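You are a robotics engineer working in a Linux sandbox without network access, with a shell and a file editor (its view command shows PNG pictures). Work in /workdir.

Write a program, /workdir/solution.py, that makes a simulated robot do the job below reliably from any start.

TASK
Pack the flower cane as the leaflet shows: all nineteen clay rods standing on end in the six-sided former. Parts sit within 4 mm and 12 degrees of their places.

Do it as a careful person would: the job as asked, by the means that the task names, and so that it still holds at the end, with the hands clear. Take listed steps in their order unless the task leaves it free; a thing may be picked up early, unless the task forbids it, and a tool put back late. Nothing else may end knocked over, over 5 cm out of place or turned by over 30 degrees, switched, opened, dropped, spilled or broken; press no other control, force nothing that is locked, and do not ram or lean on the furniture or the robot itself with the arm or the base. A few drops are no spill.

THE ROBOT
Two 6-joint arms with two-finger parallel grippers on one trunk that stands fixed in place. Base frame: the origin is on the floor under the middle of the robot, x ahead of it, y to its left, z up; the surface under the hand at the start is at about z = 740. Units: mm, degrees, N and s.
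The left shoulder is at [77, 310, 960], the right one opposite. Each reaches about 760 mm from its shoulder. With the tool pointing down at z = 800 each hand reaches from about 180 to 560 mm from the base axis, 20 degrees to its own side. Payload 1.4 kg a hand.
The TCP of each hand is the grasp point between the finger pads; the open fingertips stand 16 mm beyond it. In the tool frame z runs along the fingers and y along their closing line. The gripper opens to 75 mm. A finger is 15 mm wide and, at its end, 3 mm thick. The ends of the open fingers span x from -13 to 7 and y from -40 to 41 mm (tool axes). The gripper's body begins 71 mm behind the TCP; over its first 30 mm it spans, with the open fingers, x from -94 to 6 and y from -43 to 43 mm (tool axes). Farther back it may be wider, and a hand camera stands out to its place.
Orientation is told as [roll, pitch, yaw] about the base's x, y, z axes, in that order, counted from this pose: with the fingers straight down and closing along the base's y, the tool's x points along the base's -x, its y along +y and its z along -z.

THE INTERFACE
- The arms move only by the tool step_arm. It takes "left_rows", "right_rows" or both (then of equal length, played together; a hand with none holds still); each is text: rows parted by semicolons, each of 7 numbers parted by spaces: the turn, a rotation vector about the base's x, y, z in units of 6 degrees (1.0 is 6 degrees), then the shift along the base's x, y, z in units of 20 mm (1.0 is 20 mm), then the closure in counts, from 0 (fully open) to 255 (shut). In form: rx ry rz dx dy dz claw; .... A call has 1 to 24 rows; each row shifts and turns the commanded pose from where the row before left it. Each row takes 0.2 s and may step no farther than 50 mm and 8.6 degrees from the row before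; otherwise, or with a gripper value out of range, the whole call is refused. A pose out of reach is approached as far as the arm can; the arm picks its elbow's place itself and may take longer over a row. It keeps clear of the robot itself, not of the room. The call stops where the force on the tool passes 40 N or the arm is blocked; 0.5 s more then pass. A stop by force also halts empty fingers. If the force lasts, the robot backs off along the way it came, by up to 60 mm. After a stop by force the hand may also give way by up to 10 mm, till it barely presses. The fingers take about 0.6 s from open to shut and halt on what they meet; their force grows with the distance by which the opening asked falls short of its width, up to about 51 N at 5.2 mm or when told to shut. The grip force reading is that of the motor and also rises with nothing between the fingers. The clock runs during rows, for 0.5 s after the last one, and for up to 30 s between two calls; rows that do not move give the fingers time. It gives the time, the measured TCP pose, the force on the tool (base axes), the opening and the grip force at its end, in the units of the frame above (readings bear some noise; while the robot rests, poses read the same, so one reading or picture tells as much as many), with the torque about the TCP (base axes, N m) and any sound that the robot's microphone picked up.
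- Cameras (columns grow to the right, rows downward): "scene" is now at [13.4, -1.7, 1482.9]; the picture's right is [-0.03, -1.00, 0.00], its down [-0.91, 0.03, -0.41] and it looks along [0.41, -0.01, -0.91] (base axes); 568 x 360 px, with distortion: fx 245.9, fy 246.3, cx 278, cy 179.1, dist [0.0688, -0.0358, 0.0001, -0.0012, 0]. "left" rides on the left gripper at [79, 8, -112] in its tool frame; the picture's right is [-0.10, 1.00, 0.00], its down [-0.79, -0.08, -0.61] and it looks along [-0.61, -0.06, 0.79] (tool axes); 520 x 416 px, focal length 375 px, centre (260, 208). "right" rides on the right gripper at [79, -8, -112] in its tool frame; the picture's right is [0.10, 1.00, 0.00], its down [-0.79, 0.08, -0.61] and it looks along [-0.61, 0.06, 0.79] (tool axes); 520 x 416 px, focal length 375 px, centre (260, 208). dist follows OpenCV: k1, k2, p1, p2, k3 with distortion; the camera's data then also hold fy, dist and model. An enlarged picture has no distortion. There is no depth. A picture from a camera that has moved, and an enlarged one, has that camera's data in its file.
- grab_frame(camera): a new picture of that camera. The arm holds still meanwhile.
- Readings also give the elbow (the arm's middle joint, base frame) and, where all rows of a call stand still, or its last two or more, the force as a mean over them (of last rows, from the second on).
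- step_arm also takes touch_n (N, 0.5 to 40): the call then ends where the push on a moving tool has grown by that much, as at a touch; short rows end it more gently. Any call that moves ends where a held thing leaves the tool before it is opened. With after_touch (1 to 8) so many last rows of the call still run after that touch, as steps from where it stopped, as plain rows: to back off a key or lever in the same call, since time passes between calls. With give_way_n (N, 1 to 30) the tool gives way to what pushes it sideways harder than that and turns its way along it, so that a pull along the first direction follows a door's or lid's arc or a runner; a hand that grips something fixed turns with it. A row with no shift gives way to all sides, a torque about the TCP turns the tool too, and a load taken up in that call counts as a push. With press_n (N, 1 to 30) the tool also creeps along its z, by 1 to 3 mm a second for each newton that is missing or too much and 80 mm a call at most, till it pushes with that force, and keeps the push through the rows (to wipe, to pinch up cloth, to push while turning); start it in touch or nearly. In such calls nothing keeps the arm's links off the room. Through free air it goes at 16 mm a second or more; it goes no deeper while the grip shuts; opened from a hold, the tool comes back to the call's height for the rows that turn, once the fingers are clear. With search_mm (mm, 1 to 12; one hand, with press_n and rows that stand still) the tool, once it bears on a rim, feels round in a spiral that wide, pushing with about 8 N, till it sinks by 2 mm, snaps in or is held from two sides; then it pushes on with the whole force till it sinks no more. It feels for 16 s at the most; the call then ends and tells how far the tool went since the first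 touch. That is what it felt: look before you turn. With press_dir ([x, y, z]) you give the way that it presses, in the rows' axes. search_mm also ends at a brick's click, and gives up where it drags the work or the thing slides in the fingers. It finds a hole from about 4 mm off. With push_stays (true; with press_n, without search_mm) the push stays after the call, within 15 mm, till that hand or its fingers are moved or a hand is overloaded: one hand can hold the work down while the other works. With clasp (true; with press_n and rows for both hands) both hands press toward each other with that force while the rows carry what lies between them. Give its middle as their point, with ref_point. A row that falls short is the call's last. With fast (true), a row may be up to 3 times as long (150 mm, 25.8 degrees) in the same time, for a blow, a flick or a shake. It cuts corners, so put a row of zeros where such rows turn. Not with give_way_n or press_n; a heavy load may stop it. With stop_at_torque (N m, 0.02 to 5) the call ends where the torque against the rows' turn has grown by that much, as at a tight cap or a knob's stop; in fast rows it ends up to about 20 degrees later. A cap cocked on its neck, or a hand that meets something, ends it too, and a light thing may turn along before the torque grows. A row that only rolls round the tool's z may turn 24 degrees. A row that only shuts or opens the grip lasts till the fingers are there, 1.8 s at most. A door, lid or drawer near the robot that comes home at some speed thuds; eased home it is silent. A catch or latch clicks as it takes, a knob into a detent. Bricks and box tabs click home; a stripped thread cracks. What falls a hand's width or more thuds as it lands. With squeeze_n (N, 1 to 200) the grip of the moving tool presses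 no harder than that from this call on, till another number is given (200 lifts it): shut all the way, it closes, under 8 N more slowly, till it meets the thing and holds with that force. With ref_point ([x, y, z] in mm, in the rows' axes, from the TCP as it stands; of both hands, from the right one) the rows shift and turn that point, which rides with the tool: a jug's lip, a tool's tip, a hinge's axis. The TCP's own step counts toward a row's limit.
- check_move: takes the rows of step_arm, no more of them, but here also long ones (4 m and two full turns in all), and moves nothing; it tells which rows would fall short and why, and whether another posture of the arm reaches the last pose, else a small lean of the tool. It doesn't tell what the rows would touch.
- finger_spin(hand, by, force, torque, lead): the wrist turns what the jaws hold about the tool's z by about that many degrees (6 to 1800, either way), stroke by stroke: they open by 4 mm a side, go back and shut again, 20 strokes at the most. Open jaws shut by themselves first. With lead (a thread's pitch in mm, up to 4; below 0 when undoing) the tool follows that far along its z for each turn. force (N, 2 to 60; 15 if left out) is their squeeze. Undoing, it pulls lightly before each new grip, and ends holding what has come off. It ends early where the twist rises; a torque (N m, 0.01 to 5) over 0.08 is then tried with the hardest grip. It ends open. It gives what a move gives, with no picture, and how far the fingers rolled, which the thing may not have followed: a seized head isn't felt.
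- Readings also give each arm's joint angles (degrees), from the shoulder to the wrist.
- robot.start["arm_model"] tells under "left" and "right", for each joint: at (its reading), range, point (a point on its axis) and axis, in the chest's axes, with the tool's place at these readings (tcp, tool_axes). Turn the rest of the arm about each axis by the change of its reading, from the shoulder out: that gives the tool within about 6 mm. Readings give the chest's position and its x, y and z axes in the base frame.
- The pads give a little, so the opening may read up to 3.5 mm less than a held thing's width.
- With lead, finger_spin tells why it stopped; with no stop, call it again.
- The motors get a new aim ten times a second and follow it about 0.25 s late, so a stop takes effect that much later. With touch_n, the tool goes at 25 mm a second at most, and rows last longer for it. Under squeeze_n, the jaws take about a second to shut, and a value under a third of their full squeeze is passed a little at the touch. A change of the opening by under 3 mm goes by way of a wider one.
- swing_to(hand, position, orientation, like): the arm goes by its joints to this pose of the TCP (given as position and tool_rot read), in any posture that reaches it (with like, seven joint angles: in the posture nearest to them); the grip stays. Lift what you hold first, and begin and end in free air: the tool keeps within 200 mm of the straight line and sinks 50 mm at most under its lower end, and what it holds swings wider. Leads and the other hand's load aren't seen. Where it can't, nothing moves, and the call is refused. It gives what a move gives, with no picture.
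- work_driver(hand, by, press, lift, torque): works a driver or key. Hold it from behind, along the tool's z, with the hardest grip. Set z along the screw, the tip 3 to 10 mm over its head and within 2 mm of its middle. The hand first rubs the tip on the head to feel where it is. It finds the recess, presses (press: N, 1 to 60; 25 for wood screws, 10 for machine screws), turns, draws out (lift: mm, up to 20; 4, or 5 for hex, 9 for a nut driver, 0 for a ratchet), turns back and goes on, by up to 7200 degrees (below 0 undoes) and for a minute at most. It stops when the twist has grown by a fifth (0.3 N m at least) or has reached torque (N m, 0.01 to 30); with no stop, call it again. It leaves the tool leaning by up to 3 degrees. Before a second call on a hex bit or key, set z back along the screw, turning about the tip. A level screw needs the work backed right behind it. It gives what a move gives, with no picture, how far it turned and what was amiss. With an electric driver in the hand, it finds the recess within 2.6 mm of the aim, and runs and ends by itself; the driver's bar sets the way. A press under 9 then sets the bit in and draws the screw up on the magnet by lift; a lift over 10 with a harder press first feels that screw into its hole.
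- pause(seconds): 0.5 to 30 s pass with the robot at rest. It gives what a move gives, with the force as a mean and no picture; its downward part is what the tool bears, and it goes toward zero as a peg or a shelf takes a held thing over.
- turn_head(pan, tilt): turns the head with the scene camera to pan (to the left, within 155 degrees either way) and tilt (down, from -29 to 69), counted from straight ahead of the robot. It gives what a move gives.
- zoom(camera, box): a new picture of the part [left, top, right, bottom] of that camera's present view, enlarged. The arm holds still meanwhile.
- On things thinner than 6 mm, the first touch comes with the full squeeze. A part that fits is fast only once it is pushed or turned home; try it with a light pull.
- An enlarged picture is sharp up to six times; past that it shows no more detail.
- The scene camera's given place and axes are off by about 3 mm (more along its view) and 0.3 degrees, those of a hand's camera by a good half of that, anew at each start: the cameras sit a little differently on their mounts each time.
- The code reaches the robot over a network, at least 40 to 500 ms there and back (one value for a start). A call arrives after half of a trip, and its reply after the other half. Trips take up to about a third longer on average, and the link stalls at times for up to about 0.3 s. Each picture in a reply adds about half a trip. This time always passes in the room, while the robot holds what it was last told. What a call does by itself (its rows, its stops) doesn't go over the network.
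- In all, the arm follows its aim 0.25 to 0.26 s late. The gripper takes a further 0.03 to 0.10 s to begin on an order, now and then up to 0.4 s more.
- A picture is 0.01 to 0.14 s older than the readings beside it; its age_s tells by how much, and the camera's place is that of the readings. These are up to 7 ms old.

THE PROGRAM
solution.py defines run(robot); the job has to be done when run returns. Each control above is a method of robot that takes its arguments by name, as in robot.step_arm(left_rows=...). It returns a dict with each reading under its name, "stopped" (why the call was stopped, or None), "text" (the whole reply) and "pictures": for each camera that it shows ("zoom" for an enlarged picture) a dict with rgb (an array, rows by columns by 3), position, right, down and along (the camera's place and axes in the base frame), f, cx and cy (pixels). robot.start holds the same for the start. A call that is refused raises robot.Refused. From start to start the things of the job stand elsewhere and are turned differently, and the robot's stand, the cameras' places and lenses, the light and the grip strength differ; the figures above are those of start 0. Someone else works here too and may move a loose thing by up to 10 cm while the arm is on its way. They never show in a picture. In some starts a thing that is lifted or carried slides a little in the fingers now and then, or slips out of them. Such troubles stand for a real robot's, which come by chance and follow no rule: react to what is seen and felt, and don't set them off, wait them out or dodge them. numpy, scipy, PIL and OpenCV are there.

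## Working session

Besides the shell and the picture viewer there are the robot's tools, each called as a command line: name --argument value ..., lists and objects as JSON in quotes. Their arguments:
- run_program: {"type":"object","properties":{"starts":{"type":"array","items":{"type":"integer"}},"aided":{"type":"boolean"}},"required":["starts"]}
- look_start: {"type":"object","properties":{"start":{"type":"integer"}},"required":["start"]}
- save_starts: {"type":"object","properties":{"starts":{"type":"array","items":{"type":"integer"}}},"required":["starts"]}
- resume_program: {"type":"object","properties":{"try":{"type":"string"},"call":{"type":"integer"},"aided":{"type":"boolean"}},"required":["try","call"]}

Start 0 reads:
time: 0.0
left_position: [274.9, 450.9, 958.2]
left_tool_rot: [0.4, 0.5, 0.4]
left_force: [0.3, 0.1, -0.2]
left_ft_torque: [0.01, 0.04, 0.01]
left_finger_gap: 75.0
left_grasp_force: 0.1
left_joint angles: [-30.0, 6.5, 0.0, 102.7, 71.0, 90.6, -29.6]
left_elbow: [102.9, 325.0, 1222.0]
right_position: [250.6, -475.1, 958.6]
right_tool_rot: [0.0, 0.7, -0.5]
right_force: [-0.5, 0.6, -0.4]
right_ft_torque: [0.0, 0.01, 0.05]
right_finger_gap: 75.0
right_grasp_force: 0.0
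right_joint angles: [-36.6, 5.2, 0.0, 104.1, 71.2, 90.4, -36.1]
right_elbow: [94.9, -326.1, 1223.0]
chest position: [-0.1, 0.0, 960.1]
chest axes: [[1.0, 0.0, 0.0], [0.0, 1.0, 0.0], [0.0, 0.0, 1.0]]
head pan, tilt: [-1.6, 66.0]
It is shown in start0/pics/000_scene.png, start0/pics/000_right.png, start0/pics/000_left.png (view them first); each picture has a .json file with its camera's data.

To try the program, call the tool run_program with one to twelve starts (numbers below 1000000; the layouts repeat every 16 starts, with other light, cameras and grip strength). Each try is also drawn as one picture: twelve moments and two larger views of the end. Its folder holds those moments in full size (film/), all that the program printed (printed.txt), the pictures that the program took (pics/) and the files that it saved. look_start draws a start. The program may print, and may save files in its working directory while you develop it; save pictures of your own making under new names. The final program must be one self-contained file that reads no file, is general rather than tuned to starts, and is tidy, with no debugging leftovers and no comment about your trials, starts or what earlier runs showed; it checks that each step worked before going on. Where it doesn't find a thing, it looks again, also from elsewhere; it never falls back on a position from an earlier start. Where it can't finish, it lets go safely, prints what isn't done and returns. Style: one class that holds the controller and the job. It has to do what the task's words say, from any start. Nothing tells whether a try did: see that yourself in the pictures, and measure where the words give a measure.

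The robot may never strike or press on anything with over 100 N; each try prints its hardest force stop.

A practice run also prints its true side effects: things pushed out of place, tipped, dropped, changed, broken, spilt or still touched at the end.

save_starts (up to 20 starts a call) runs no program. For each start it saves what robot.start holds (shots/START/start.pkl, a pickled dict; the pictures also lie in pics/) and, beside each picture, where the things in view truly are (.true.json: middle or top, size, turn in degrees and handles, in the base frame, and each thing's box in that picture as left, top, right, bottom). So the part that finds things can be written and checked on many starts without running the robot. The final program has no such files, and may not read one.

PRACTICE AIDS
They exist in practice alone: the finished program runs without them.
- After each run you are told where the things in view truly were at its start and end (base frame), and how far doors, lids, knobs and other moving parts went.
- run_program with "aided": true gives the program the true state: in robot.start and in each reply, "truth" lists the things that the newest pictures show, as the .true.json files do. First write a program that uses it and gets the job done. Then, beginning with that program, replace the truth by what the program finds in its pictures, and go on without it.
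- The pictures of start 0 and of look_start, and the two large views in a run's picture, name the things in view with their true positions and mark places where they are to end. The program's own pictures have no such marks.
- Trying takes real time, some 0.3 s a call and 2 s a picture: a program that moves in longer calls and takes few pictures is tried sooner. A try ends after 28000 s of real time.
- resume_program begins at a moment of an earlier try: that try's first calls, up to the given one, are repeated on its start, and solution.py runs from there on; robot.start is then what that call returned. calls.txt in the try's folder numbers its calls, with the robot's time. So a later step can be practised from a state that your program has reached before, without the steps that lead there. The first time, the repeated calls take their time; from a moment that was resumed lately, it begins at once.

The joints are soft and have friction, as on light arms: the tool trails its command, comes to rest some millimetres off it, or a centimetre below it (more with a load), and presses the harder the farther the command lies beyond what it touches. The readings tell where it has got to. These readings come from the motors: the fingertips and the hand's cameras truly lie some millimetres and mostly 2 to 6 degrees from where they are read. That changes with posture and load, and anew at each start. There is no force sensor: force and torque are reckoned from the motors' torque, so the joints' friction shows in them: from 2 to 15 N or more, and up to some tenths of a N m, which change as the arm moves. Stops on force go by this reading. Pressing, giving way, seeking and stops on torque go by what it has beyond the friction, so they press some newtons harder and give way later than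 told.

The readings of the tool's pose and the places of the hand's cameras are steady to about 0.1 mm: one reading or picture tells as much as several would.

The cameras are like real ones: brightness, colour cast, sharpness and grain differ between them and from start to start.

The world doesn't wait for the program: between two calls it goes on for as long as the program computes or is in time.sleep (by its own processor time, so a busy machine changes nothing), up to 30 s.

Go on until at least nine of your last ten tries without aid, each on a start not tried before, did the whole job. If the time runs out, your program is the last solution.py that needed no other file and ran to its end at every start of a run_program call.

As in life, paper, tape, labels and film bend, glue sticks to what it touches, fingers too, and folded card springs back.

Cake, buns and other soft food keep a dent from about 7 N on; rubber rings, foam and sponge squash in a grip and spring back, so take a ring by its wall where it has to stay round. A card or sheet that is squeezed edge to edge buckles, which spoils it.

```bash
cd /workdir; ls -laR . | head -50; cat start0/pics/*.json; nproc; free -g; python3 --version
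```

```text
.:
total 16
drwxr-xr-x  4 agent agent 4096 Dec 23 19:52 .
drwxr-xr-x 22 root  root  4096 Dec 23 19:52 ..
drwxr-xr-x  2 agent agent 4096 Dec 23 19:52 pics
drwxr-xr-x  3 agent agent 4096 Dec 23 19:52 start0

./pics:
total 8
drwxr-xr-x 2 agent agent 4096 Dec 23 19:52 .
drwxr-xr-x 4 agent agent 4096 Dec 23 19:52 ..

./start0:
total 12
drwxr-xr-x 3 agent agent 4096 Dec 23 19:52 .
drwxr-xr-x 4 agent agent 4096 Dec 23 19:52 ..
drwxr-xr-x 2 agent agent 4096 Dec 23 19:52 pics

./start0/pics:
total 784
drwxr-xr-x 2 agent agent   4096 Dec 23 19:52 .
drwxr-xr-x 3 agent agent   4096 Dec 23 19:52 ..
-rw-r--r-- 1 agent agent    197 Jan  1  1970 000_left.json
-rw-r--r-- 1 agent agent 299534 Jan  1  1970 000_left.png
-rw-r--r-- 1 agent agent    196 Jan  1  1970 000_right.json
-rw-r--r-- 1 agent agent 211159 Jan  1  1970 000_right.png
-rw-r--r-- 1 agent agent    274 Jan  1  1970 000_scene.json
-rw-r--r-- 1 agent agent 265055 Jan  1  1970 000_scene.png
{"position": [195.8, 457.0, 1072.1], "right": [0.0902, 0.9959, 0.0054], "down": [0.7935, -0.0751, 0.6039], "along": [0.6019, -0.0502, -0.7971], "f": 375.0, "cx": 260.0, "cy": 208.0, "age_s": 0.031}{"position": [173.0, -483.1, 1071.8], "right": [-0.0902, 0.9959, 0.0004], "down": [0.795, 0.0717, 0.6022], "along": [0.5997, 0.0546, -0.7983], "f": 375.0, "cx": 260.0, "cy": 208.0, "age_s": 0.037}{"position": [13.4, -1.7, 1482.9], "right": [-0.0281, -0.9996, 0.0], "down": [-0.9134, 0.0257, -0.4062], "along": [0.4061, -0.0114, -0.9138], "f": 245.9, "cx": 278.0, "cy": 179.1, "fy": 246.3, "dist": [0.0688, -0.0358, 0.0001, -0.0012, 0], "model": "radial", "age_s": 0.031}2
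               total        used        free      shared  buff/cache   available
Mem:               3           0           3           0           0           3
Swap:              0           0           0
Python 3.13.15
```

View /workdir/start0/pics/000_scene.png

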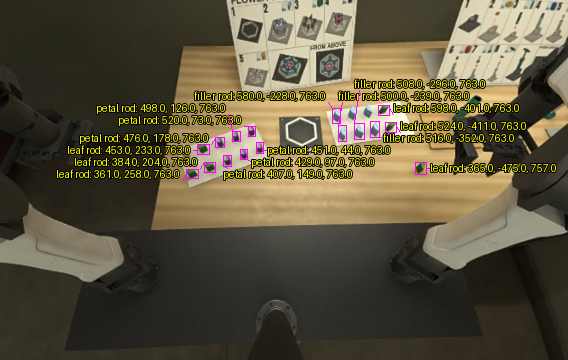

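View /workdir/start0/pics/000_right.png

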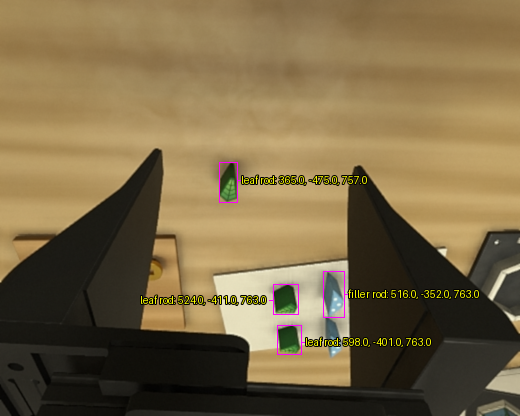

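View /workdir/start0/pics/000_left.png

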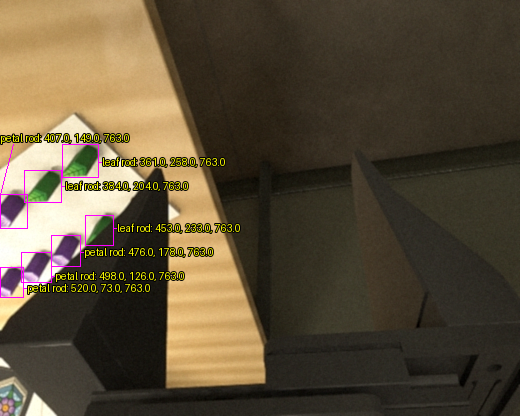

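save_starts --starts '[0,1,2,3,4,5,6,7,8,9,10,11,12,13,14,15]'

```text
shots/0: start.pkl, pics/000_scene.true.json, pics/000_right.true.json, pics/000_left.true.json
shots/1: start.pkl, pics/000_scene.true.json, pics/000_right.true.json, pics/000_left.true.json
shots/2: start.pkl, pics/000_scene.true.json, pics/000_right.true.json, pics/000_left.true.json
shots/3: start.pkl, pics/000_scene.true.json, pics/000_right.true.json, pics/000_left.true.json
shots/4: start.pkl, pics/000_scene.true.json, pics/000_right.true.json, pics/000_left.true.json
shots/5: start.pkl, pics/000_scene.true.json, pics/000_right.true.json, pics/000_left.true.json
shots/6: start.pkl, pics/000_scene.true.json, pics/000_right.true.json, pics/000_left.true.json
shots/7: start.pkl, pics/000_scene.true.json, pics/000_right.true.json, pics/000_left.true.json
shots/8: start.pkl, pics/000_scene.true.json, pics/000_right.true.json, pics/000_left.true.json
shots/9: start.pkl, pics/000_scene.true.json, pics/000_right.true.json, pics/000_left.true.json
shots/10: start.pkl, pics/000_scene.true.json, pics/000_right.true.json, pics/000_left.true.json
shots/11: start.pkl, pics/000_scene.true.json, pics/000_right.true.json, pics/000_left.true.json
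shots/12: start.pkl, pics/000_scene.true.json, pics/000_right.true.json, pics/000_left.true.json
shots/13: start.pkl, pics/000_scene.true.json, pics/000_right.true.json, pics/000_left.true.json
shots/14: start.pkl, pics/000_scene.true.json, pics/000_right.true.json, pics/000_left.true.json
shots/15: start.pkl, pics/000_scene.true.json, pics/000_right.true.json, pics/000_left.true.json
```

look_start --start 1

```text
time: 0.0
left_position: [256.9, 472.2, 1000.7]
left_tool_rot: [0.0, 0.1, 0.6]
left_force: [0.2, -0.1, 0.5]
left_ft_torque: [0.02, 0.04, -0.01]
left_finger_gap: 75.1
left_grasp_force: 0.1
left_joint angles: [-35.6, 5.5, 0.0, 94.2, 80.4, 90.1, -35.0]
left_elbow: [97.0, 325.9, 1223.2]
right_position: [269.1, -451.1, 997.2]
right_tool_rot: [-0.3, 0.6, -0.4]
right_force: [1.0, -0.4, -0.3]
right_ft_torque: [-0.02, -0.02, -0.02]
right_finger_gap: 75.1
right_grasp_force: 0.0
right_joint angles: [-30.6, 5.3, 0.0, 95.2, 79.8, 90.6, -30.3]
right_elbow: [98.0, -322.9, 1223.0]
chest position: [0.2, 0.1, 960.0]
chest axes: [[1.0, 0.0004, 0.0], [-0.0004, 1.0, 0.0], [0.0, 0.0, 1.0]]
head pan, tilt: [-19.9, 64.0]
pictures: runs/002_start1/pics/000_scene.png, runs/002_start1/pics/000_right.png, runs/002_start1/pics/000_left.png
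```

```bash
cd /workdir; ls -R shots/0 runs; python3 -c "
import json
d=json.load(open('shots/0/pics/000_scene.true.json'))
print(type(d))
for t in (d if isinstance(d,list) else d.items()): print(t)
"; python3 -c "
import pickle
d=pickle.load(open('shots/0/start.pkl','rb'))
for k,v in d.items():
    if k=='pictures':
        for c,p in v.items(): print(c,{a:(b if a!='rgb' else b.shape) for a,b in p.items()})
    else: print(repr(k),repr(v))
"
```

```text
runs:
002_start1

runs/002_start1:
pics

runs/002_start1/pics:
000_left.json
000_left.png
000_right.json
000_right.png
000_scene.json
000_scene.png

shots/0:
pics
start.pkl

shots/0/pics:
000_left.json
000_left.png
000_left.true.json
000_right.json
000_right.png
000_right.true.json
000_scene.json
000_scene.png
000_scene.true.json
<class 'dict'>
('time_s', 0.0)
('things', [{'name': 'petal rod', 'centre': [451.0, 44.0, 763.0], 'size': [19.0, 22.0, 34.0], 'yaw': -76.0, 'tilt': 0, 'foot_top_z': [746.0, 780.0], 'box': [256, 142, 263, 153]}, {'name': 'petal rod', 'centre': [429.0, 97.0, 763.0], 'size': [19.0, 22.0, 34.0], 'yaw': -79.0, 'tilt': 0, 'foot_top_z': [746.0, 780.0], 'box': [240, 149, 247, 159]}, {'name': 'petal rod', 'centre': [407.0, 149.0, 763.0], 'size': [19.0, 22.0, 34.0], 'yaw': -78.0, 'tilt': 0, 'foot_top_z': [746.0, 780.0], 'box': [223, 155, 231, 166]}, {'name': 'petal rod', 'centre': [520.0, 73.0, 763.0], 'size': [19.0, 22.0, 34.0], 'yaw': -58.0, 'tilt': 0, 'foot_top_z': [746.0, 780.0], 'box': [248, 126, 255, 136]}, {'name': 'petal rod', 'centre': [498.0, 126.0, 763.0], 'size': [19.0, 22.0, 34.0], 'yaw': -75.0, 'tilt': 0, 'foot_top_z': [746.0, 780.0], 'box': [232, 131, 240, 141]}, {'name': 'petal rod', 'centre': [476.0, 178.0, 763.0], 'size': [19.0, 22.0, 34.0], 'yaw': -70.0, 'tilt': 0, 'foot_top_z': [746.0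, 780.0], 'box': [215, 137, 224, 147]}, {'name': 'leaf rod', 'centre': [384.0, 204.0, 763.0], 'size': [27.0, 18.0, 34.0], 'yaw': -79.0, 'tilt': 0, 'foot_top_z': [746.0, 780.0], 'box': [204, 162, 215, 172]}, {'name': 'leaf rod', 'centre': [453.0, 233.0, 763.0], 'size': [27.0, 18.0, 34.0], 'yaw': -70.0, 'tilt': 0, 'foot_top_z': [746.0, 780.0], 'box': [197, 144, 209, 154]}, {'name': 'leaf rod', 'centre': [361.0, 258.0, 763.0], 'size': [27.0, 18.0, 34.0], 'yaw': -79.0, 'tilt': 0, 'foot_top_z': [746.0, 780.0], 'box': [186, 169, 198, 178]}, {'name': 'leaf rod', 'centre': [524.0, -411.0, 763.0], 'size': [27.0, 18.0, 34.0], 'yaw': -72.0, 'tilt': 0, 'foot_top_z': [746.0, 780.0], 'box': [385, 122, 396, 132]}, {'name': 'leaf rod', 'centre': [598.0, -401.0, 763.0], 'size': [27.0, 18.0, 34.0], 'yaw': -84.0, 'tilt': 0, 'foot_top_z': [746.0, 780.0], 'box': [378, 105, 389, 115]}, {'name': 'leaf rod', 'centre': [365.0, -475.0, 757.0], 'size': [27.0, 18.0, 34.0], 'yaw': 169.0, 'tilt': 0, 'foot_top_z': [740.0, 774.0], 'box': [415, 162, 426, 174]}, {'name': 'filler rod', 'centre': [500.0, -239.0, 763.0], 'size': [14.0, 45.0, 34.0], 'yaw': -94.0, 'tilt': 0, 'foot_top_z': [746.0, 780.0], 'box': [338, 125, 346, 141]}, {'name': 'filler rod', 'centre': [508.0, -296.0, 763.0], 'size': [14.0, 45.0, 34.0], 'yaw': -77.0, 'tilt': 0, 'foot_top_z': [746.0, 780.0], 'box': [354, 123, 364, 139]}, {'name': 'filler rod', 'centre': [516.0, -352.0, 763.0], 'size': [14.0, 45.0, 34.0], 'yaw': -90.0, 'tilt': 0, 'foot_top_z': [746.0, 780.0], 'box': [370, 121, 379, 137]}, {'name': 'filler rod', 'centre': [580.0, -228.0, 763.0], 'size': [14.0, 45.0, 34.0], 'yaw': -86.0, 'tilt': 0, 'foot_top_z': [746.0, 780.0], 'box': [332, 108, 340, 123]}])
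'stopped' None
'text' 'time: 0.0\nleft_position: [274.9, 450.9, 958.2]\nleft_tool_rot: [0.4, 0.5, 0.4]\nleft_force: [0.3, 0.1, -0.2]\nleft_ft_torque: [0.01, 0.04, 0.01]\nleft_finger_gap: 75.0\nleft_grasp_force: 0.1\nleft_joint angles: [-30.0, 6.5, 0.0, 102.7, 71.0, 90.6, -29.6]\nleft_elbow: [102.9, 325.0, 1222.0]\nright_position: [250.6, -475.1, 958.6]\nright_tool_rot: [0.0, 0.7, -0.5]\nright_force: [-0.5, 0.6, -0.4]\nright_ft_torque: [0.0, 0.01, 0.05]\nright_finger_gap: 75.0\nright_grasp_force: 0.0\nright_joint angles: [-36.6, 5.2, 0.0, 104.1, 71.2, 90.4, -36.1]\nright_elbow: [94.9, -326.1, 1223.0]\nchest position: [-0.1, 0.0, 960.1]\nchest axes: [[1.0, 0.0, 0.0], [0.0, 1.0, 0.0], [0.0, 0.0, 1.0]]\nhead pan, tilt: [-1.6, 66.0]'
'time' 0.0
'left_position' [274.9, 450.9, 958.2]
'left_tool_rot' [0.4, 0.5, 0.4]
'left_force' [0.3, 0.1, -0.2]
'left_ft_torque' [0.01, 0.04, 0.01]
'left_finger_gap' 75.0
'left_grasp_force' 0.1
'left_joint angles' [-30.0, 6.5, 0.0, 102.7, 71.0, 90.6, -29.6]
'left_elbow' [102.9, 325.0, 1222.0]
'right_position' [250.6, -475.1, 958.6]
'right_tool_rot' [0.0, 0.7, -0.5]
'right_force' [-0.5, 0.6, -0.4]
'right_ft_torque' [0.0, 0.01, 0.05]
'right_finger_gap' 75.0
'right_grasp_force' 0.0
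'right_joint angles' [-36.6, 5.2, 0.0, 104.1, 71.2, 90.4, -36.1]
'right_elbow' [94.9, -326.1, 1223.0]
'chest position' [-0.1, 0.0, 960.1]
'chest axes' [[1.0, 0.0, 0.0], [0.0, 1.0, 0.0], [0.0, 0.0, 1.0]]
'head pan, tilt' [-1.6, 66.0]
scene {'position': array([  13.4,   -1.7, 1482.9]), 'right': array([-0.0281, -0.9996,  0.    ]), 'down': array([-0.9134,  0.0257, -0.4062]), 'along': array([ 0.4061, -0.0114, -0.9138]), 'f': 245.9, 'cx': 278.0, 'cy': 179.1, 'fy': 246.3, 'dist': array([ 0.0688, -0.0358,  0.0001, -0.0012,  0.    ]), 'model': 'radial', 'age_s': 0.031, 'rgb': (360, 568, 3)}
right {'position': array([ 173. , -483.1, 1071.8]), 'right': array([-9.020e-02,  9.959e-01,  4.000e-04]), 'down': array([0.795 , 0.0717, 0.6022]), 'along': array([ 0.5997,  0.0546, -0.7983]), 'f': 375.0, 'cx': 260.0, 'cy': 208.0, 'age_s': 0.037, 'rgb': (416, 520, 3)}
left {'position': array([ 195.8,  457. , 1072.1]), 'right': array([0.0902, 0.9959, 0.0054]), 'down': array([ 0.7935, -0.0751,  0.6039]), 'along': array([ 0.6019, -0.0502, -0.7971]), 'f': 375.0, 'cx': 260.0, 'cy': 208.0, 'age_s': 0.031, 'rgb': (416, 520, 3)}
'arm_model' {'left': {'at': [-29.97, 6.5, 0.0, 102.72, 71.03, 90.61, -29.55], 'range': [[-148.0, 173.0], [-88.0, 118.0], [0.0, 0.0], [2.0, 175.0], [-88.0, 88.0], [2.0, 178.0], [-118.0, 118.0]], 'point': [[60.0, 300.0, -40.9], [77.3, 310.0, 0.0], [77.3, 310.0, 0.0], [103.2, 324.9, 262.3], [320.8, 450.3, 238.3], [354.7, 469.9, 164.1], [320.1, 450.4, 129.0]], 'axis': [[0.0, 0.0, -1.0], [-0.4995, 0.8663, 0.0], [0.0, 0.0, 0.0], [-0.4995, 0.8663, 0.0], [-0.4995, 0.8663, 0.0], [0.8663, 0.4995, -0.0044], [0.0091, -0.0069, 0.9999]], 'slides': [False, False, False, False, False, False, False], 'tcp': [275.0, 451.0, -1.6], 'tool_axes': [[-0.9999, -0.0072, 0.0091], [-0.0071, 1.0, 0.007], [-0.0091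, 0.0069, -0.9999]]}, 'right': {'at': [-36.56, 5.24, 0.0, 104.07, 71.22, 90.4, -36.1], 'range': [[-148.0, 173.0], [-88.0, 118.0], [0.0, 0.0], [2.0, 175.0], [-88.0, 88.0], [2.0, 178.0], [-118.0, 118.0]], 'point': [[60.0, -300.0, -40.9], [76.1, -311.9, 0.0], [76.1, -311.9, 0.0], [95.5, -326.3, 262.9], [297.1, -475.8, 238.5], [328.3, -498.9, 164.1], [296.1, -475.4, 129.2]], 'axis': [[0.0, 0.0, 1.0], [0.5956, 0.8032, 0.0], [0.0, 0.0, 0.0], [0.5956, 0.8032, 0.0], [0.5956, 0.8032, 0.0], [-0.8032, 0.5956, 0.0093], [-0.0116, 0.0, -0.9999]], 'slides': [False, False, False, False, False, False, False], 'tcp': [250.6, -475.1, -1.3], 'tool_axes': [[-0.9999, 0.0079, 0.0116], [0.0079, 1.0, -0.0001], [-0.0116, 0.0, -0.9999]]}}
```

View /workdir/runs/002_start1/pics/000_scene.png

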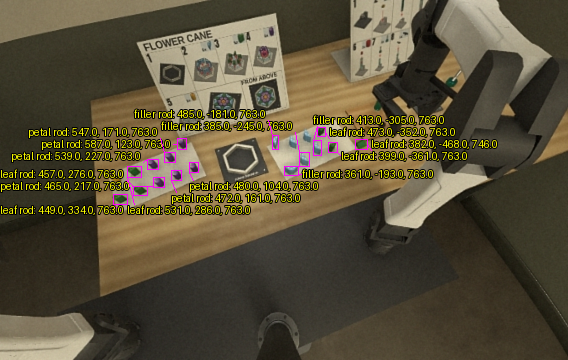

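```bash
cd /workdir; mkdir -p tmp; cat > tmp/mont.py <<'E'
import pickle,numpy as np,json
from PIL import Image
for g in range(2):
    ims=[]
    for s in range(8*g,8*g+8):
        d=pickle.load(open(f'shots/{s}/start.pkl','rb'))
        ims.append(d['pictures']['scene']['rgb'])
    Image.fromarray(np.vstack([np.hstack(ims[i:i+2]) for i in range(0,8,2)])).save(f'tmp/m{g}.png')
for s in range(16):
    d=pickle.load(open(f'shots/{s}/start.pkl','rb'))
    print(s,d['head pan, tilt'],d['left_position'],d['right_position'],d['chest position'],d['pictures']['scene']['position'],d['pictures']['scene']['f'])
    al={}
    for c in ['scene','left','right']:
        t=json.load(open(f'shots/{s}/pics/000_{c}.true.json'))
        for x in t['things']: al[(x['name'],tuple(x['centre']))]=x
        if set(t)-{'time_s','things'}: print(set(t))
    print('   ',len(al),[ (x['name'],x['centre'],x['size'],x['yaw'],x['tilt']) for x in al.values() if x['tilt']!=0 or 'rod' not in x['name'] or x['name'] not in('petal rod','leaf rod','filler rod') or abs(x['foot_top_z'][0]-list(al.values())[0]['foot_top_z'][0])>2],list(al.values())[0]['foot_top_z'])
E
python3 tmp/mont.py
```

```text
0 [-1.6, 66.0] [274.9, 450.9, 958.2] [250.6, -475.1, 958.6] [-0.1, 0.0, 960.1] [  13.4   -1.7 1482.9] 245.9
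    16 [('leaf rod', [365.0, -475.0, 757.0], [27.0, 18.0, 34.0], 169.0, 0)] [746.0, 780.0]
1 [-19.9, 64.0] [256.9, 472.2, 1000.7] [269.1, -451.1, 997.2] [0.2, 0.1, 960.0] [  12.2  -21.  1485.1] 246.9
    16 [('leaf rod', [382.0, -468.0, 746.0], [27.0, 18.0, 34.0], -172.0, 90)] [746.0, 780.0]
2 [-13.3, 62.0] [270.0, 453.6, 957.9] [299.8, -144.6, 981.5] [0.1, -0.0, 960.1] [  16.6  -14.8 1487.3] 257.1
    16 [] [746.0, 780.0]
3 [-6.0, 53.9] [259.7, 466.2, 999.1] [302.5, -140.1, 961.1] [-0.1, 0.1, 960.1] [  26.8   -7.6 1497. ] 240.2
    16 [] [746.0, 780.0]
4 [-9.1, 58.8] [238.9, 491.2, 994.5] [321.6, -87.8, 961.6] [-0.1, 0.0, 960.0] [  21.2  -10.7 1490.9] 271.8
    16 [] [746.0, 780.0]
5 [-22.0, 62.1] [265.6, 52.0, 1007.6] [227.4, -490.7, 1021.2] [-0.2, 0.1, 960.0] [  13.5  -24.1 1487.2] 261.9
    16 [('leaf rod', [261.0, -522.0, 746.0], [27.0, 18.0, 34.0], -60.0, 90)] [746.0, 780.0]
6 [-24.2, 63.7] [284.2, 423.5, 959.2] [235.0, -499.8, 989.6] [0.1, 0.1, 960.0] [  10.8  -25.5 1485.3] 260.6
    16 [] [746.0, 780.0]
7 [3.3, 62.0] [326.2, 221.1, 960.6] [287.4, -422.8, 958.0] [0.1, 0.2, 960.1] [  18.2    3.7 1487.3] 286.2
    16 [('petal rod', [514.0, 256.0, 750.0], [19.0, 22.0, 34.0], 108.0, 90)] [746.0, 780.0]
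8 [4.4, 58.7] [313.0, 242.7, 960.5] [295.1, -405.0, 958.5] [0.2, 0.2, 960.2] [  22.     5.2 1491.1] 253.8
    16 [('leaf rod', [370.0, -283.0, 746.0], [27.0, 18.0, 34.0], 55.0, 90)] [746.0, 780.0]
9 [-10.6, 51.5] [287.9, 420.7, 958.6] [224.1, -493.9, 1024.9] [-0.1, -0.1, 960.1] [  28.3  -13.9 1500.2] 276.1
    16 [('leaf rod', [378.0, -456.0, 757.0], [27.0, 18.0, 34.0], 125.0, 0)] [746.0, 780.0]
10 [-0.5, 65.5] [257.2, 470.5, 958.8] [268.9, -457.4, 959.1] [-0.0, 0.0, 960.0] [ 1.4200e+01 -6.0000e-01  1.4835e+03] 282.2
    16 [] [746.0, 780.0]
11 [-10.5, 64.5] [288.8, 419.8, 957.1] [341.4, -196.5, 961.6] [0.0, 0.1, 959.9] [  14.4  -11.1 1484.5] 242.2
    16 [('leaf rod', [314.0, -456.0, 757.0], [27.0, 18.0, 34.0], -67.0, 0)] [746.0, 780.0]
12 [-7.0, 62.1] [266.6, 62.2, 962.1] [243.9, -489.5, 959.2] [0.0, 0.0, 960.0] [  17.8   -7.9 1487.2] 265.6
    16 [('leaf rod', [361.0, -432.0, 746.0], [27.0, 18.0, 34.0], 58.0, 90)] [746.0, 780.0]
13 [-3.1, 57.9] [320.5, 87.3, 962.4] [253.6, -474.1, 959.4] [0.1, 0.1, 959.9] [  22.8   -3.7 1492.1] 268.9
    16 [('leaf rod', [405.0, -385.0, 757.0], [27.0, 18.0, 34.0], -97.0, 0)] [746.0, 780.0]
14 [4.3, 60.7] [255.9, 585.1, 958.2] [296.6, -402.4, 958.4] [-0.2, -0.1, 959.9] [  19.7    4.9 1488.8] 295.0
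    16 [('leaf rod', [326.0, -301.0, 757.0], [27.0, 18.0, 34.0], 72.0, 0)] [746.0, 780.0]
15 [-11.6, 49.3] [255.0, 475.5, 1012.2] [299.7, -143.0, 1005.5] [-0.1, 0.1, 959.9] [  30.   -15.7 1503. ] 249.6
    16 [('leaf rod', [337.0, -471.0, 757.0], [27.0, 18.0, 34.0], -81.0, 0)] [746.0, 780.0]
```

```bash
cd /workdir; cat > solution.py <<'E'
import numpy as np
from PIL import Image
def run(robot):
    r=robot.turn_head(pan=0,tilt=45)
    print(r.keys(), r['text'])
    r=robot.grab_frame(camera='scene')
    print(r['text'])
    for t in r.get('truth',[]): print(t)
    for b in ([220,60,360,200],[225,75,320,135],[270,75,365,135],[225,120,320,180],[270,120,365,180],[255,190,350,250],[175,190,270,270],[320,180,415,240]):
        r=robot.zoom(camera='scene',box=b)
        print(r['text'])
        p=r['pictures']['zoom']; print({k:(v if k!='rgb' else v.shape) for k,v in p.items()})
        for t in r.get('truth',[]): print(t)
E
```

```text
(no output)
```

run_program --starts '[0]' --aided true

```text
start 0: the program ran to its end; ended at 4 s after 10 calls; force stops 0; side effects: none; picture: runs/003_start0/film.png
truly, at the start (base frame, mm): petal rod middle [451.0, 44.0, 763.0], turned -76.0 degrees; petal rod middle [429.0, 97.0, 763.0], turned -79.0 degrees; petal rod middle [407.0, 149.0, 763.0], turned -78.0 degrees; petal rod middle [520.0, 73.0, 763.0], turned -58.0 degrees; petal rod middle [498.0, 126.0, 763.0], turned -75.0 degrees; petal rod middle [476.0, 178.0, 763.0], turned -70.0 degrees; leaf rod middle [384.0, 204.0, 763.0], turned -79.0 degrees; leaf rod middle [453.0, 233.0, 763.0], turned -70.0 degrees; leaf rod middle [361.0, 258.0, 763.0], turned -79.0 degrees; leaf rod middle [524.0, -411.0, 763.0], turned -72.0 degrees;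 leaf rod middle [598.0, -401.0, 763.0], turned -84.0 degrees; leaf rod middle [365.0, -475.0, 757.0], turned 169.0 degrees; filler rod middle [500.0, -239.0, 763.0], turned -94.0 degrees; filler rod middle [508.0, -296.0, 763.0], turned -77.0 degrees; filler rod middle [516.0, -352.0, 763.0], turned -90.0 degrees; filler rod middle [580.0, -228.0, 763.0], turned -86.0 degrees
truly, at the end (base frame, mm): petal rod middle [451.0, 44.0, 763.0], turned -76.0 degrees; petal rod middle [429.0, 97.0, 763.0], turned -79.0 degrees; petal rod middle [407.0, 149.0, 763.0], turned -78.0 degrees; petal rod middle [520.0, 73.0, 763.0], turned -58.0 degrees; petal rod middle [498.0, 126.0, 763.0], turned -75.0 degrees; petal rod middle [476.0, 178.0, 763.0], turned -70.0 degrees; leaf rod middle [384.0, 204.0, 763.0], turned -79.0 degrees; leaf rod middle [453.0, 233.0, 763.0], turned -70.0 degrees; leaf rod middle [361.0, 258.0, 763.0], turned -79.0 degrees; leaf rod middle [524.0, -411.0, 763.0], turned -72.0 degrees; leaf rod middle [598.0, -401.0, 763.0], turned -84.0 degrees; leaf rod middle [365.0, -475.0, 757.0], turned 169.0 degrees; filler rod middle [500.0, -239.0, 763.0], turned -94.0 degrees; filler rod middle [508.0, -296.0, 763.0], turned -77.0 degrees; filler rod middle [516.0, -352.0, 763.0], turned -90.0 degrees; filler rod middle [580.0, -228.0, 763.0], turned -86.0 degrees
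{'position': array([ 3.5400e+01, -1.0000e-01,  1.5091e+03]), 'right': array([-8.e-04, -1.e+00,  0.e+00]), 'down': array([-7.059e-01,  6.000e-04, -7.083e-01]), 'along': array([ 7.083e-01, -6.000e-04, -7.059e-01]), 'f': 1476.2, 'cx': -246.4, 'cy': -5.6, 'age_s': 0.039, 'rgb': (357, 568, 3)}
{'name': 'petal rod', 'centre': [451.0, 44.0, 763.0], 'size': [19.0, 22.0, 34.0], 'yaw': -76.0, 'tilt': 0, 'foot_top_z': [746.0, 780.0]}
{'name': 'petal rod', 'centre': [429.0, 97.0, 763.0], 'size': [19.0, 22.0, 34.0], 'yaw': -79.0, 'tilt': 0, 'foot_top_z': [746.0, 780.0]}
{'name': 'petal rod', 'centre': [407.0, 149.0, 763.0], 'size': [19.0, 22.0, 34.0], 'yaw': -78.0, 'tilt': 0, 'foot_top_z': [746.0, 780.0]}
{'name': 'petal rod', 'centre': [520.0, 73.0, 763.0], 'size': [19.0, 22.0, 34.0], 'yaw': -58.0, 'tilt': 0, 'foot_top_z': [746.0, 780.0]}
{'name': 'petal rod', 'centre': [498.0, 126.0, 763.0], 'size': [19.0, 22.0, 34.0], 'yaw': -75.0, 'tilt': 0, 'foot_top_z': [746.0, 780.0]}
{'name': 'petal rod', 'centre': [476.0, 178.0, 763.0], 'size': [19.0, 22.0, 34.0], 'yaw': -70.0, 'tilt': 0, 'foot_top_z': [746.0, 780.0]}
{'name': 'leaf rod', 'centre': [384.0, 204.0, 763.0], 'size': [27.0, 18.0, 34.0], 'yaw': -79.0, 'tilt': 0, 'foot_top_z': [746.0, 780.0]}
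{'name': 'leaf rod', 'centre': [453.0, 233.0, 763.0], 'size': [27.0, 18.0, 34.0], 'yaw': -70.0, 'tilt': 0, 'foot_top_z': [746.0, 780.0]}
{'name': 'leaf rod', 'centre': [361.0, 258.0, 763.0], 'size': [27.0, 18.0, 34.0], 'yaw': -79.0, 'tilt': 0, 'foot_top_z': [746.0, 780.0]}
{'name': 'leaf rod', 'centre': [524.0, -411.0, 763.0], 'size': [27.0, 18.0, 34.0], 'yaw': -72.0, 'tilt': 0, 'foot_top_z': [746.0, 780.0]}
{'name': 'leaf rod', 'centre': [598.0, -401.0, 763.0], 'size': [27.0, 18.0, 34.0], 'yaw': -84.0, 'tilt': 0, 'foot_top_z': [746.0, 780.0]}
{'name': 'leaf rod', 'centre': [365.0, -475.0, 757.0], 'size': [27.0, 18.0, 34.0], 'yaw': 169.0, 'tilt': 0, 'foot_top_z': [740.0, 774.0]}
{'name': 'filler rod', 'centre': [500.0, -239.0, 763.0], 'size': [14.0, 45.0, 34.0], 'yaw': -94.0, 'tilt': 0, 'foot_top_z': [746.0, 780.0]}
{'name': 'filler rod', 'centre': [508.0, -296.0, 763.0], 'size': [14.0, 45.0, 34.0], 'yaw': -77.0, 'tilt': 0, 'foot_top_z': [746.0, 780.0]}
{'name': 'filler rod', 'centre': [516.0, -352.0, 763.0], 'size': [14.0, 45.0, 34.0], 'yaw': -90.0, 'tilt': 0, 'foot_top_z': [746.0, 780.0]}
{'name': 'filler rod', 'centre': [580.0, -228.0, 763.0], 'size': [14.0, 45.0, 34.0], 'yaw': -86.0, 'tilt': 0, 'foot_top_z': [746.0, 780.0]}
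```

View /workdir/tmp/m0.png

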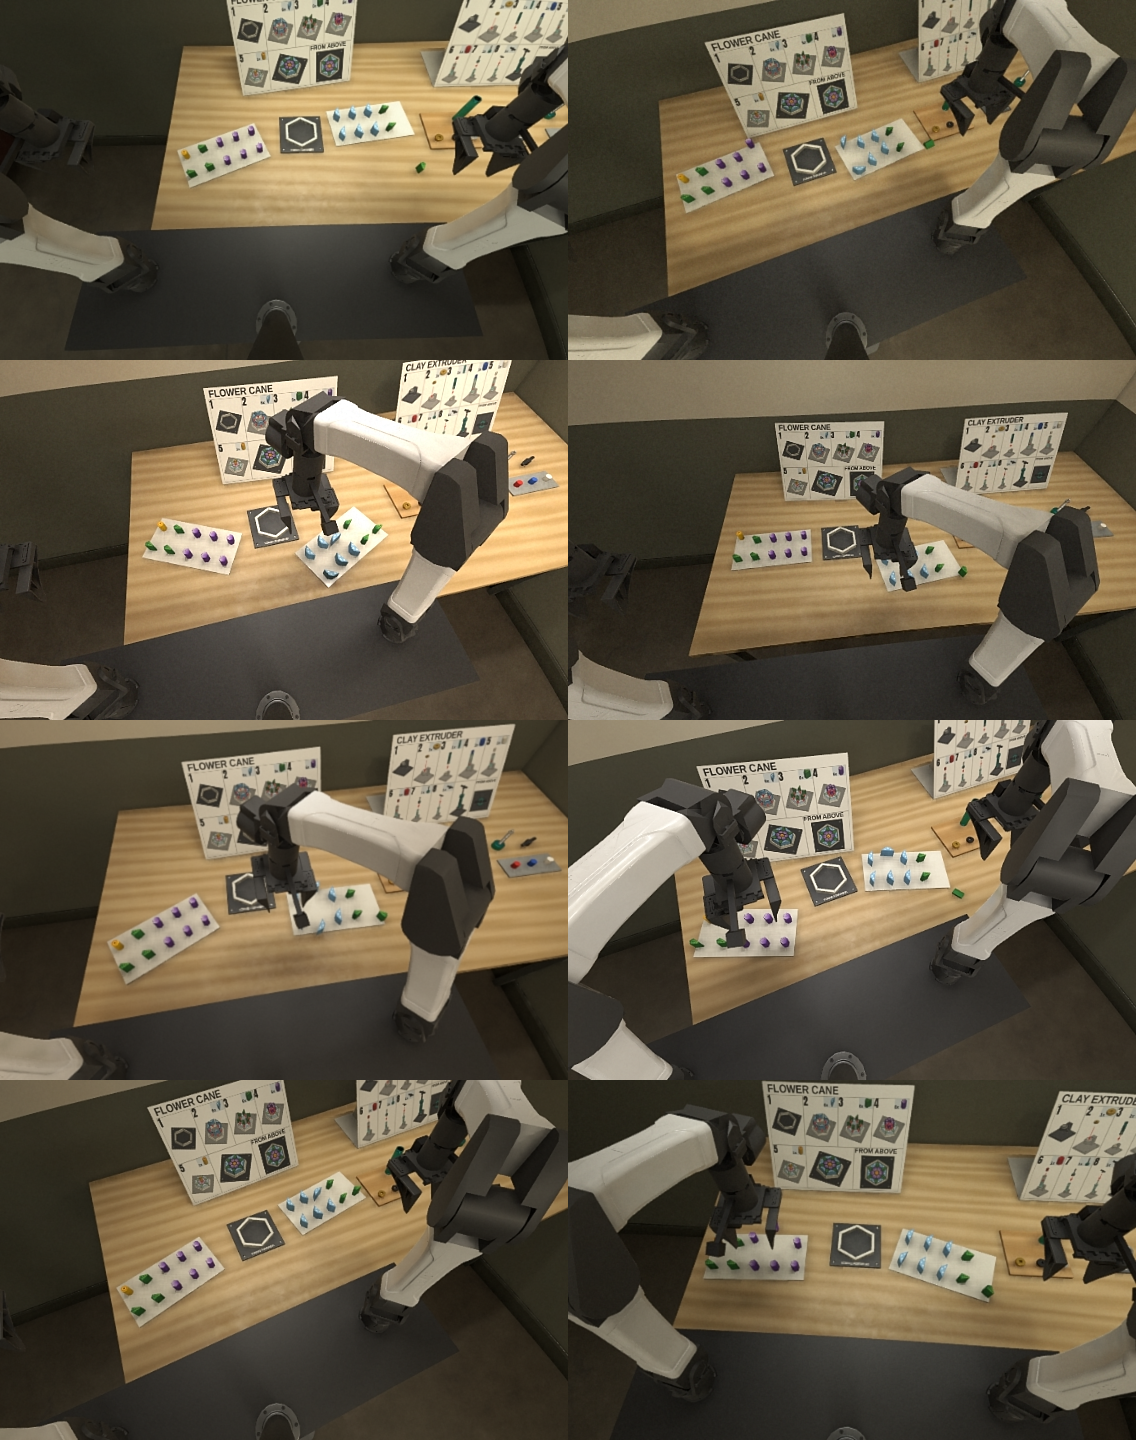

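View /workdir/tmp/m1.png

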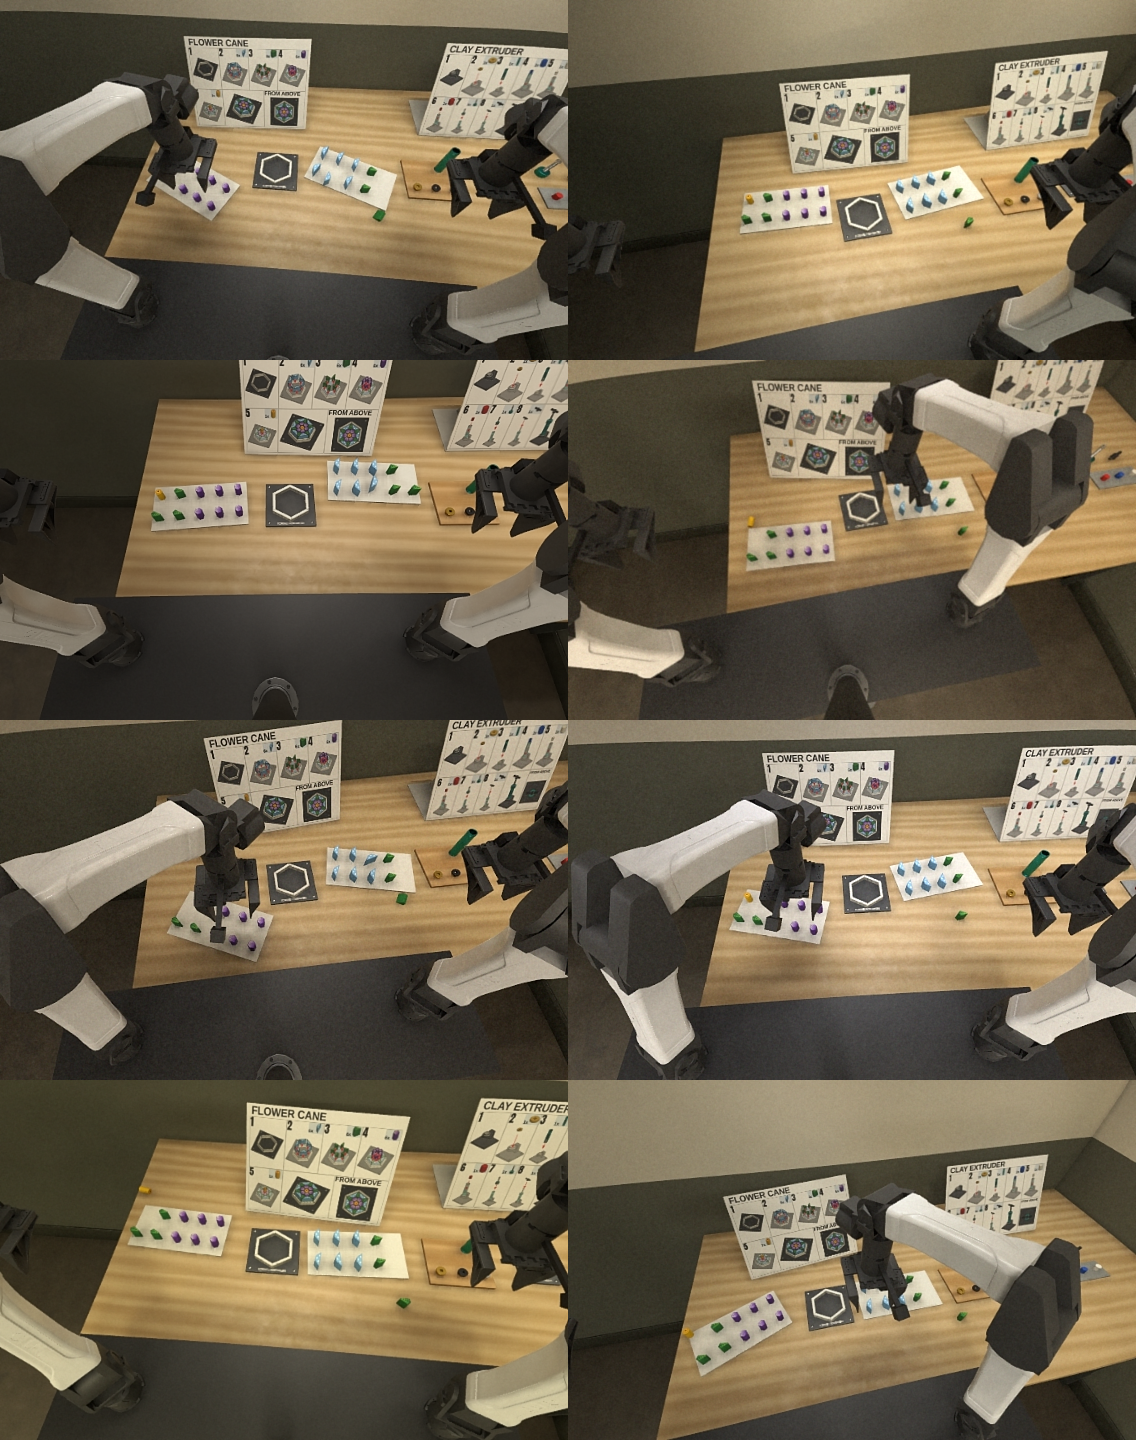

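```bash
cd /workdir; ls -R runs/003_start0; cat runs/003_start0/calls.txt; head -40 runs/003_start0/printed.txt | cut -c1-300
```

```text
runs/003_start0:
calls.txt
film
film.png
pics
printed.txt
solution.py

runs/003_start0/film:
00_0s.png
01_0s.png
02_0s.png
03_2s.png
04_2s.png
05_2s.png
06_2s.png
07_2s.png
08_2s.png
09_4s.png
10_4s.png
11_4s.png

runs/003_start0/pics:
000_left.json
000_left.png
000_right.json
000_right.png
000_scene.json
000_scene.png
002_scene.json
002_scene.png
003_zoom.json
003_zoom.png
004_zoom.json
004_zoom.png
005_zoom.json
005_zoom.png
006_zoom.json
006_zoom.png
007_zoom.json
007_zoom.png
008_zoom.json
008_zoom.png
009_zoom.json
009_zoom.png
010_zoom.json
010_zoom.png
1 1.4 s turn_head
2 1.6 s grab_frame
3 1.9 s zoom
4 2.2 s zoom
5 2.5 s zoom
6 2.8 s zoom
7 3.1 s zoom
8 3.4 s zoom
9 3.7 s zoom
10 4.0 s zoom
dict_keys(['stopped', 'text', 'time', 'left_position', 'left_tool_rot', 'left_force', 'left_ft_torque', 'left_finger_gap', 'left_grasp_force', 'left_joint angles', 'left_elbow', 'right_position', 'right_tool_rot', 'right_force', 'right_ft_torque', 'right_finger_gap', 'right_grasp_force', 'right_join
left_position: [274.9, 450.9, 958.2]
left_tool_rot: [0.4, 0.5, 0.4]
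left_force: [-0.1, -0.1, -0.9]
left_ft_torque: [-0.01, 0.01, 0.02]
left_finger_gap: 75.0
left_grasp_force: 0.0
left_joint angles: [-29.9, 6.5, 0.0, 102.7, 71.0, 90.6, -29.6]
left_elbow: [102.9, 325.0, 1222.0]
right_position: [250.7, -475.0, 958.6]
right_tool_rot: [0.0, 0.7, -0.4]
right_force: [-0.1, 0.2, 0.2]
right_ft_torque: [0.0, 0.02, 0.03]
right_finger_gap: 75.0
right_grasp_force: 0.0
right_joint angles: [-36.5, 5.2, 0.0, 104.1, 71.2, 90.4, -36.1]
right_elbow: [94.9, -326.1, 1223.0]
chest position: [-0.1, 0.0, 960.1]
chest axes: [[1.0, 0.0, 0.0], [0.0, 1.0, 0.0], [0.0, 0.0, 1.0]]
head pan, tilt: [0.0, 44.9]
taken
{'name': 'petal rod', 'centre': [451.0, 44.0, 763.0], 'size': [19.0, 22.0, 34.0], 'yaw': -76.0, 'tilt': 0, 'foot_top_z': [746.0, 780.0]}
{'name': 'petal rod', 'centre': [429.0, 97.0, 763.0], 'size': [19.0, 22.0, 34.0], 'yaw': -79.0, 'tilt': 0, 'foot_top_z': [746.0, 780.0]}
{'name': 'petal rod', 'centre': [407.0, 149.0, 763.0], 'size': [19.0, 22.0, 34.0], 'yaw': -78.0, 'tilt': 0, 'foot_top_z': [746.0, 780.0]}
{'name': 'petal rod', 'centre': [520.0, 73.0, 763.0], 'size': [19.0, 22.0, 34.0], 'yaw': -58.0, 'tilt': 0, 'foot_top_z': [746.0, 780.0]}
{'name': 'petal rod', 'centre': [498.0, 126.0, 763.0], 'size': [19.0, 22.0, 34.0], 'yaw': -75.0, 'tilt': 0, 'foot_top_z': [746.0, 780.0]}
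{'name': 'petal rod', 'centre': [476.0, 178.0, 763.0], 'size': [19.0, 22.0, 34.0], 'yaw': -70.0, 'tilt': 0, 'foot_top_z': [746.0, 780.0]}
{'name': 'leaf rod', 'centre': [384.0, 204.0, 763.0], 'size': [27.0, 18.0, 34.0], 'yaw': -79.0, 'tilt': 0, 'foot_top_z': [746.0, 780.0]}
{'name': 'leaf rod', 'centre': [453.0, 233.0, 763.0], 'size': [27.0, 18.0, 34.0], 'yaw': -70.0, 'tilt': 0, 'foot_top_z': [746.0, 780.0]}
{'name': 'leaf rod', 'centre': [361.0, 258.0, 763.0], 'size': [27.0, 18.0, 34.0], 'yaw': -79.0, 'tilt': 0, 'foot_top_z': [746.0, 780.0]}
{'name': 'leaf rod', 'centre': [524.0, -411.0, 763.0], 'size': [27.0, 18.0, 34.0], 'yaw': -72.0, 'tilt': 0, 'foot_top_z': [746.0, 780.0]}
{'name': 'leaf rod', 'centre': [598.0, -401.0, 763.0], 'size': [27.0, 18.0, 34.0], 'yaw': -84.0, 'tilt': 0, 'foot_top_z': [746.0, 780.0]}
{'name': 'leaf rod', 'centre': [365.0, -475.0, 757.0], 'size': [27.0, 18.0, 34.0], 'yaw': 169.0, 'tilt': 0, 'foot_top_z': [740.0, 774.0]}
{'name': 'filler rod', 'centre': [500.0, -239.0, 763.0], 'size': [14.0, 45.0, 34.0], 'yaw': -94.0, 'tilt': 0, 'foot_top_z': [746.0, 780.0]}
{'name': 'filler rod', 'centre': [508.0, -296.0, 763.0], 'size': [14.0, 45.0, 34.0], 'yaw': -77.0, 'tilt': 0, 'foot_top_z': [746.0, 780.0]}
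{'name': 'filler rod', 'centre': [516.0, -352.0, 763.0], 'size': [14.0, 45.0, 34.0], 'yaw': -90.0, 'tilt': 0, 'foot_top_z': [746.0, 780.0]}
{'name': 'filler rod', 'centre': [580.0, -228.0, 763.0], 'size': [14.0, 45.0, 34.0], 'yaw': -86.0, 'tilt': 0, 'foot_top_z': [746.0, 780.0]}
2.59 times; it has an f, cx and cy of its own
{'position': array([ 3.5400e+01, -1.0000e-01,  1.5091e+03]), 'right': array([-8.e-04, -1.e+00,  0.e+00]), 'down': array([-7.059e-01,  6.000e-04, -7.083e-01]), 'along': array([ 7.083e-01, -6.000e-04, -7.059e-01]), 'f': 636.0, 'cx': 253.2, 'cy': 303.3, 'age_s': 0.033, 'rgb': (357, 568, 3)}
{'name': 'petal rod', 'centre': [451.0, 44.0, 763.0], 'size': [19.0, 22.0, 34.0], 'yaw': -76.0, 'tilt': 0, 'foot_top_z': [746.0, 780.0]}
```

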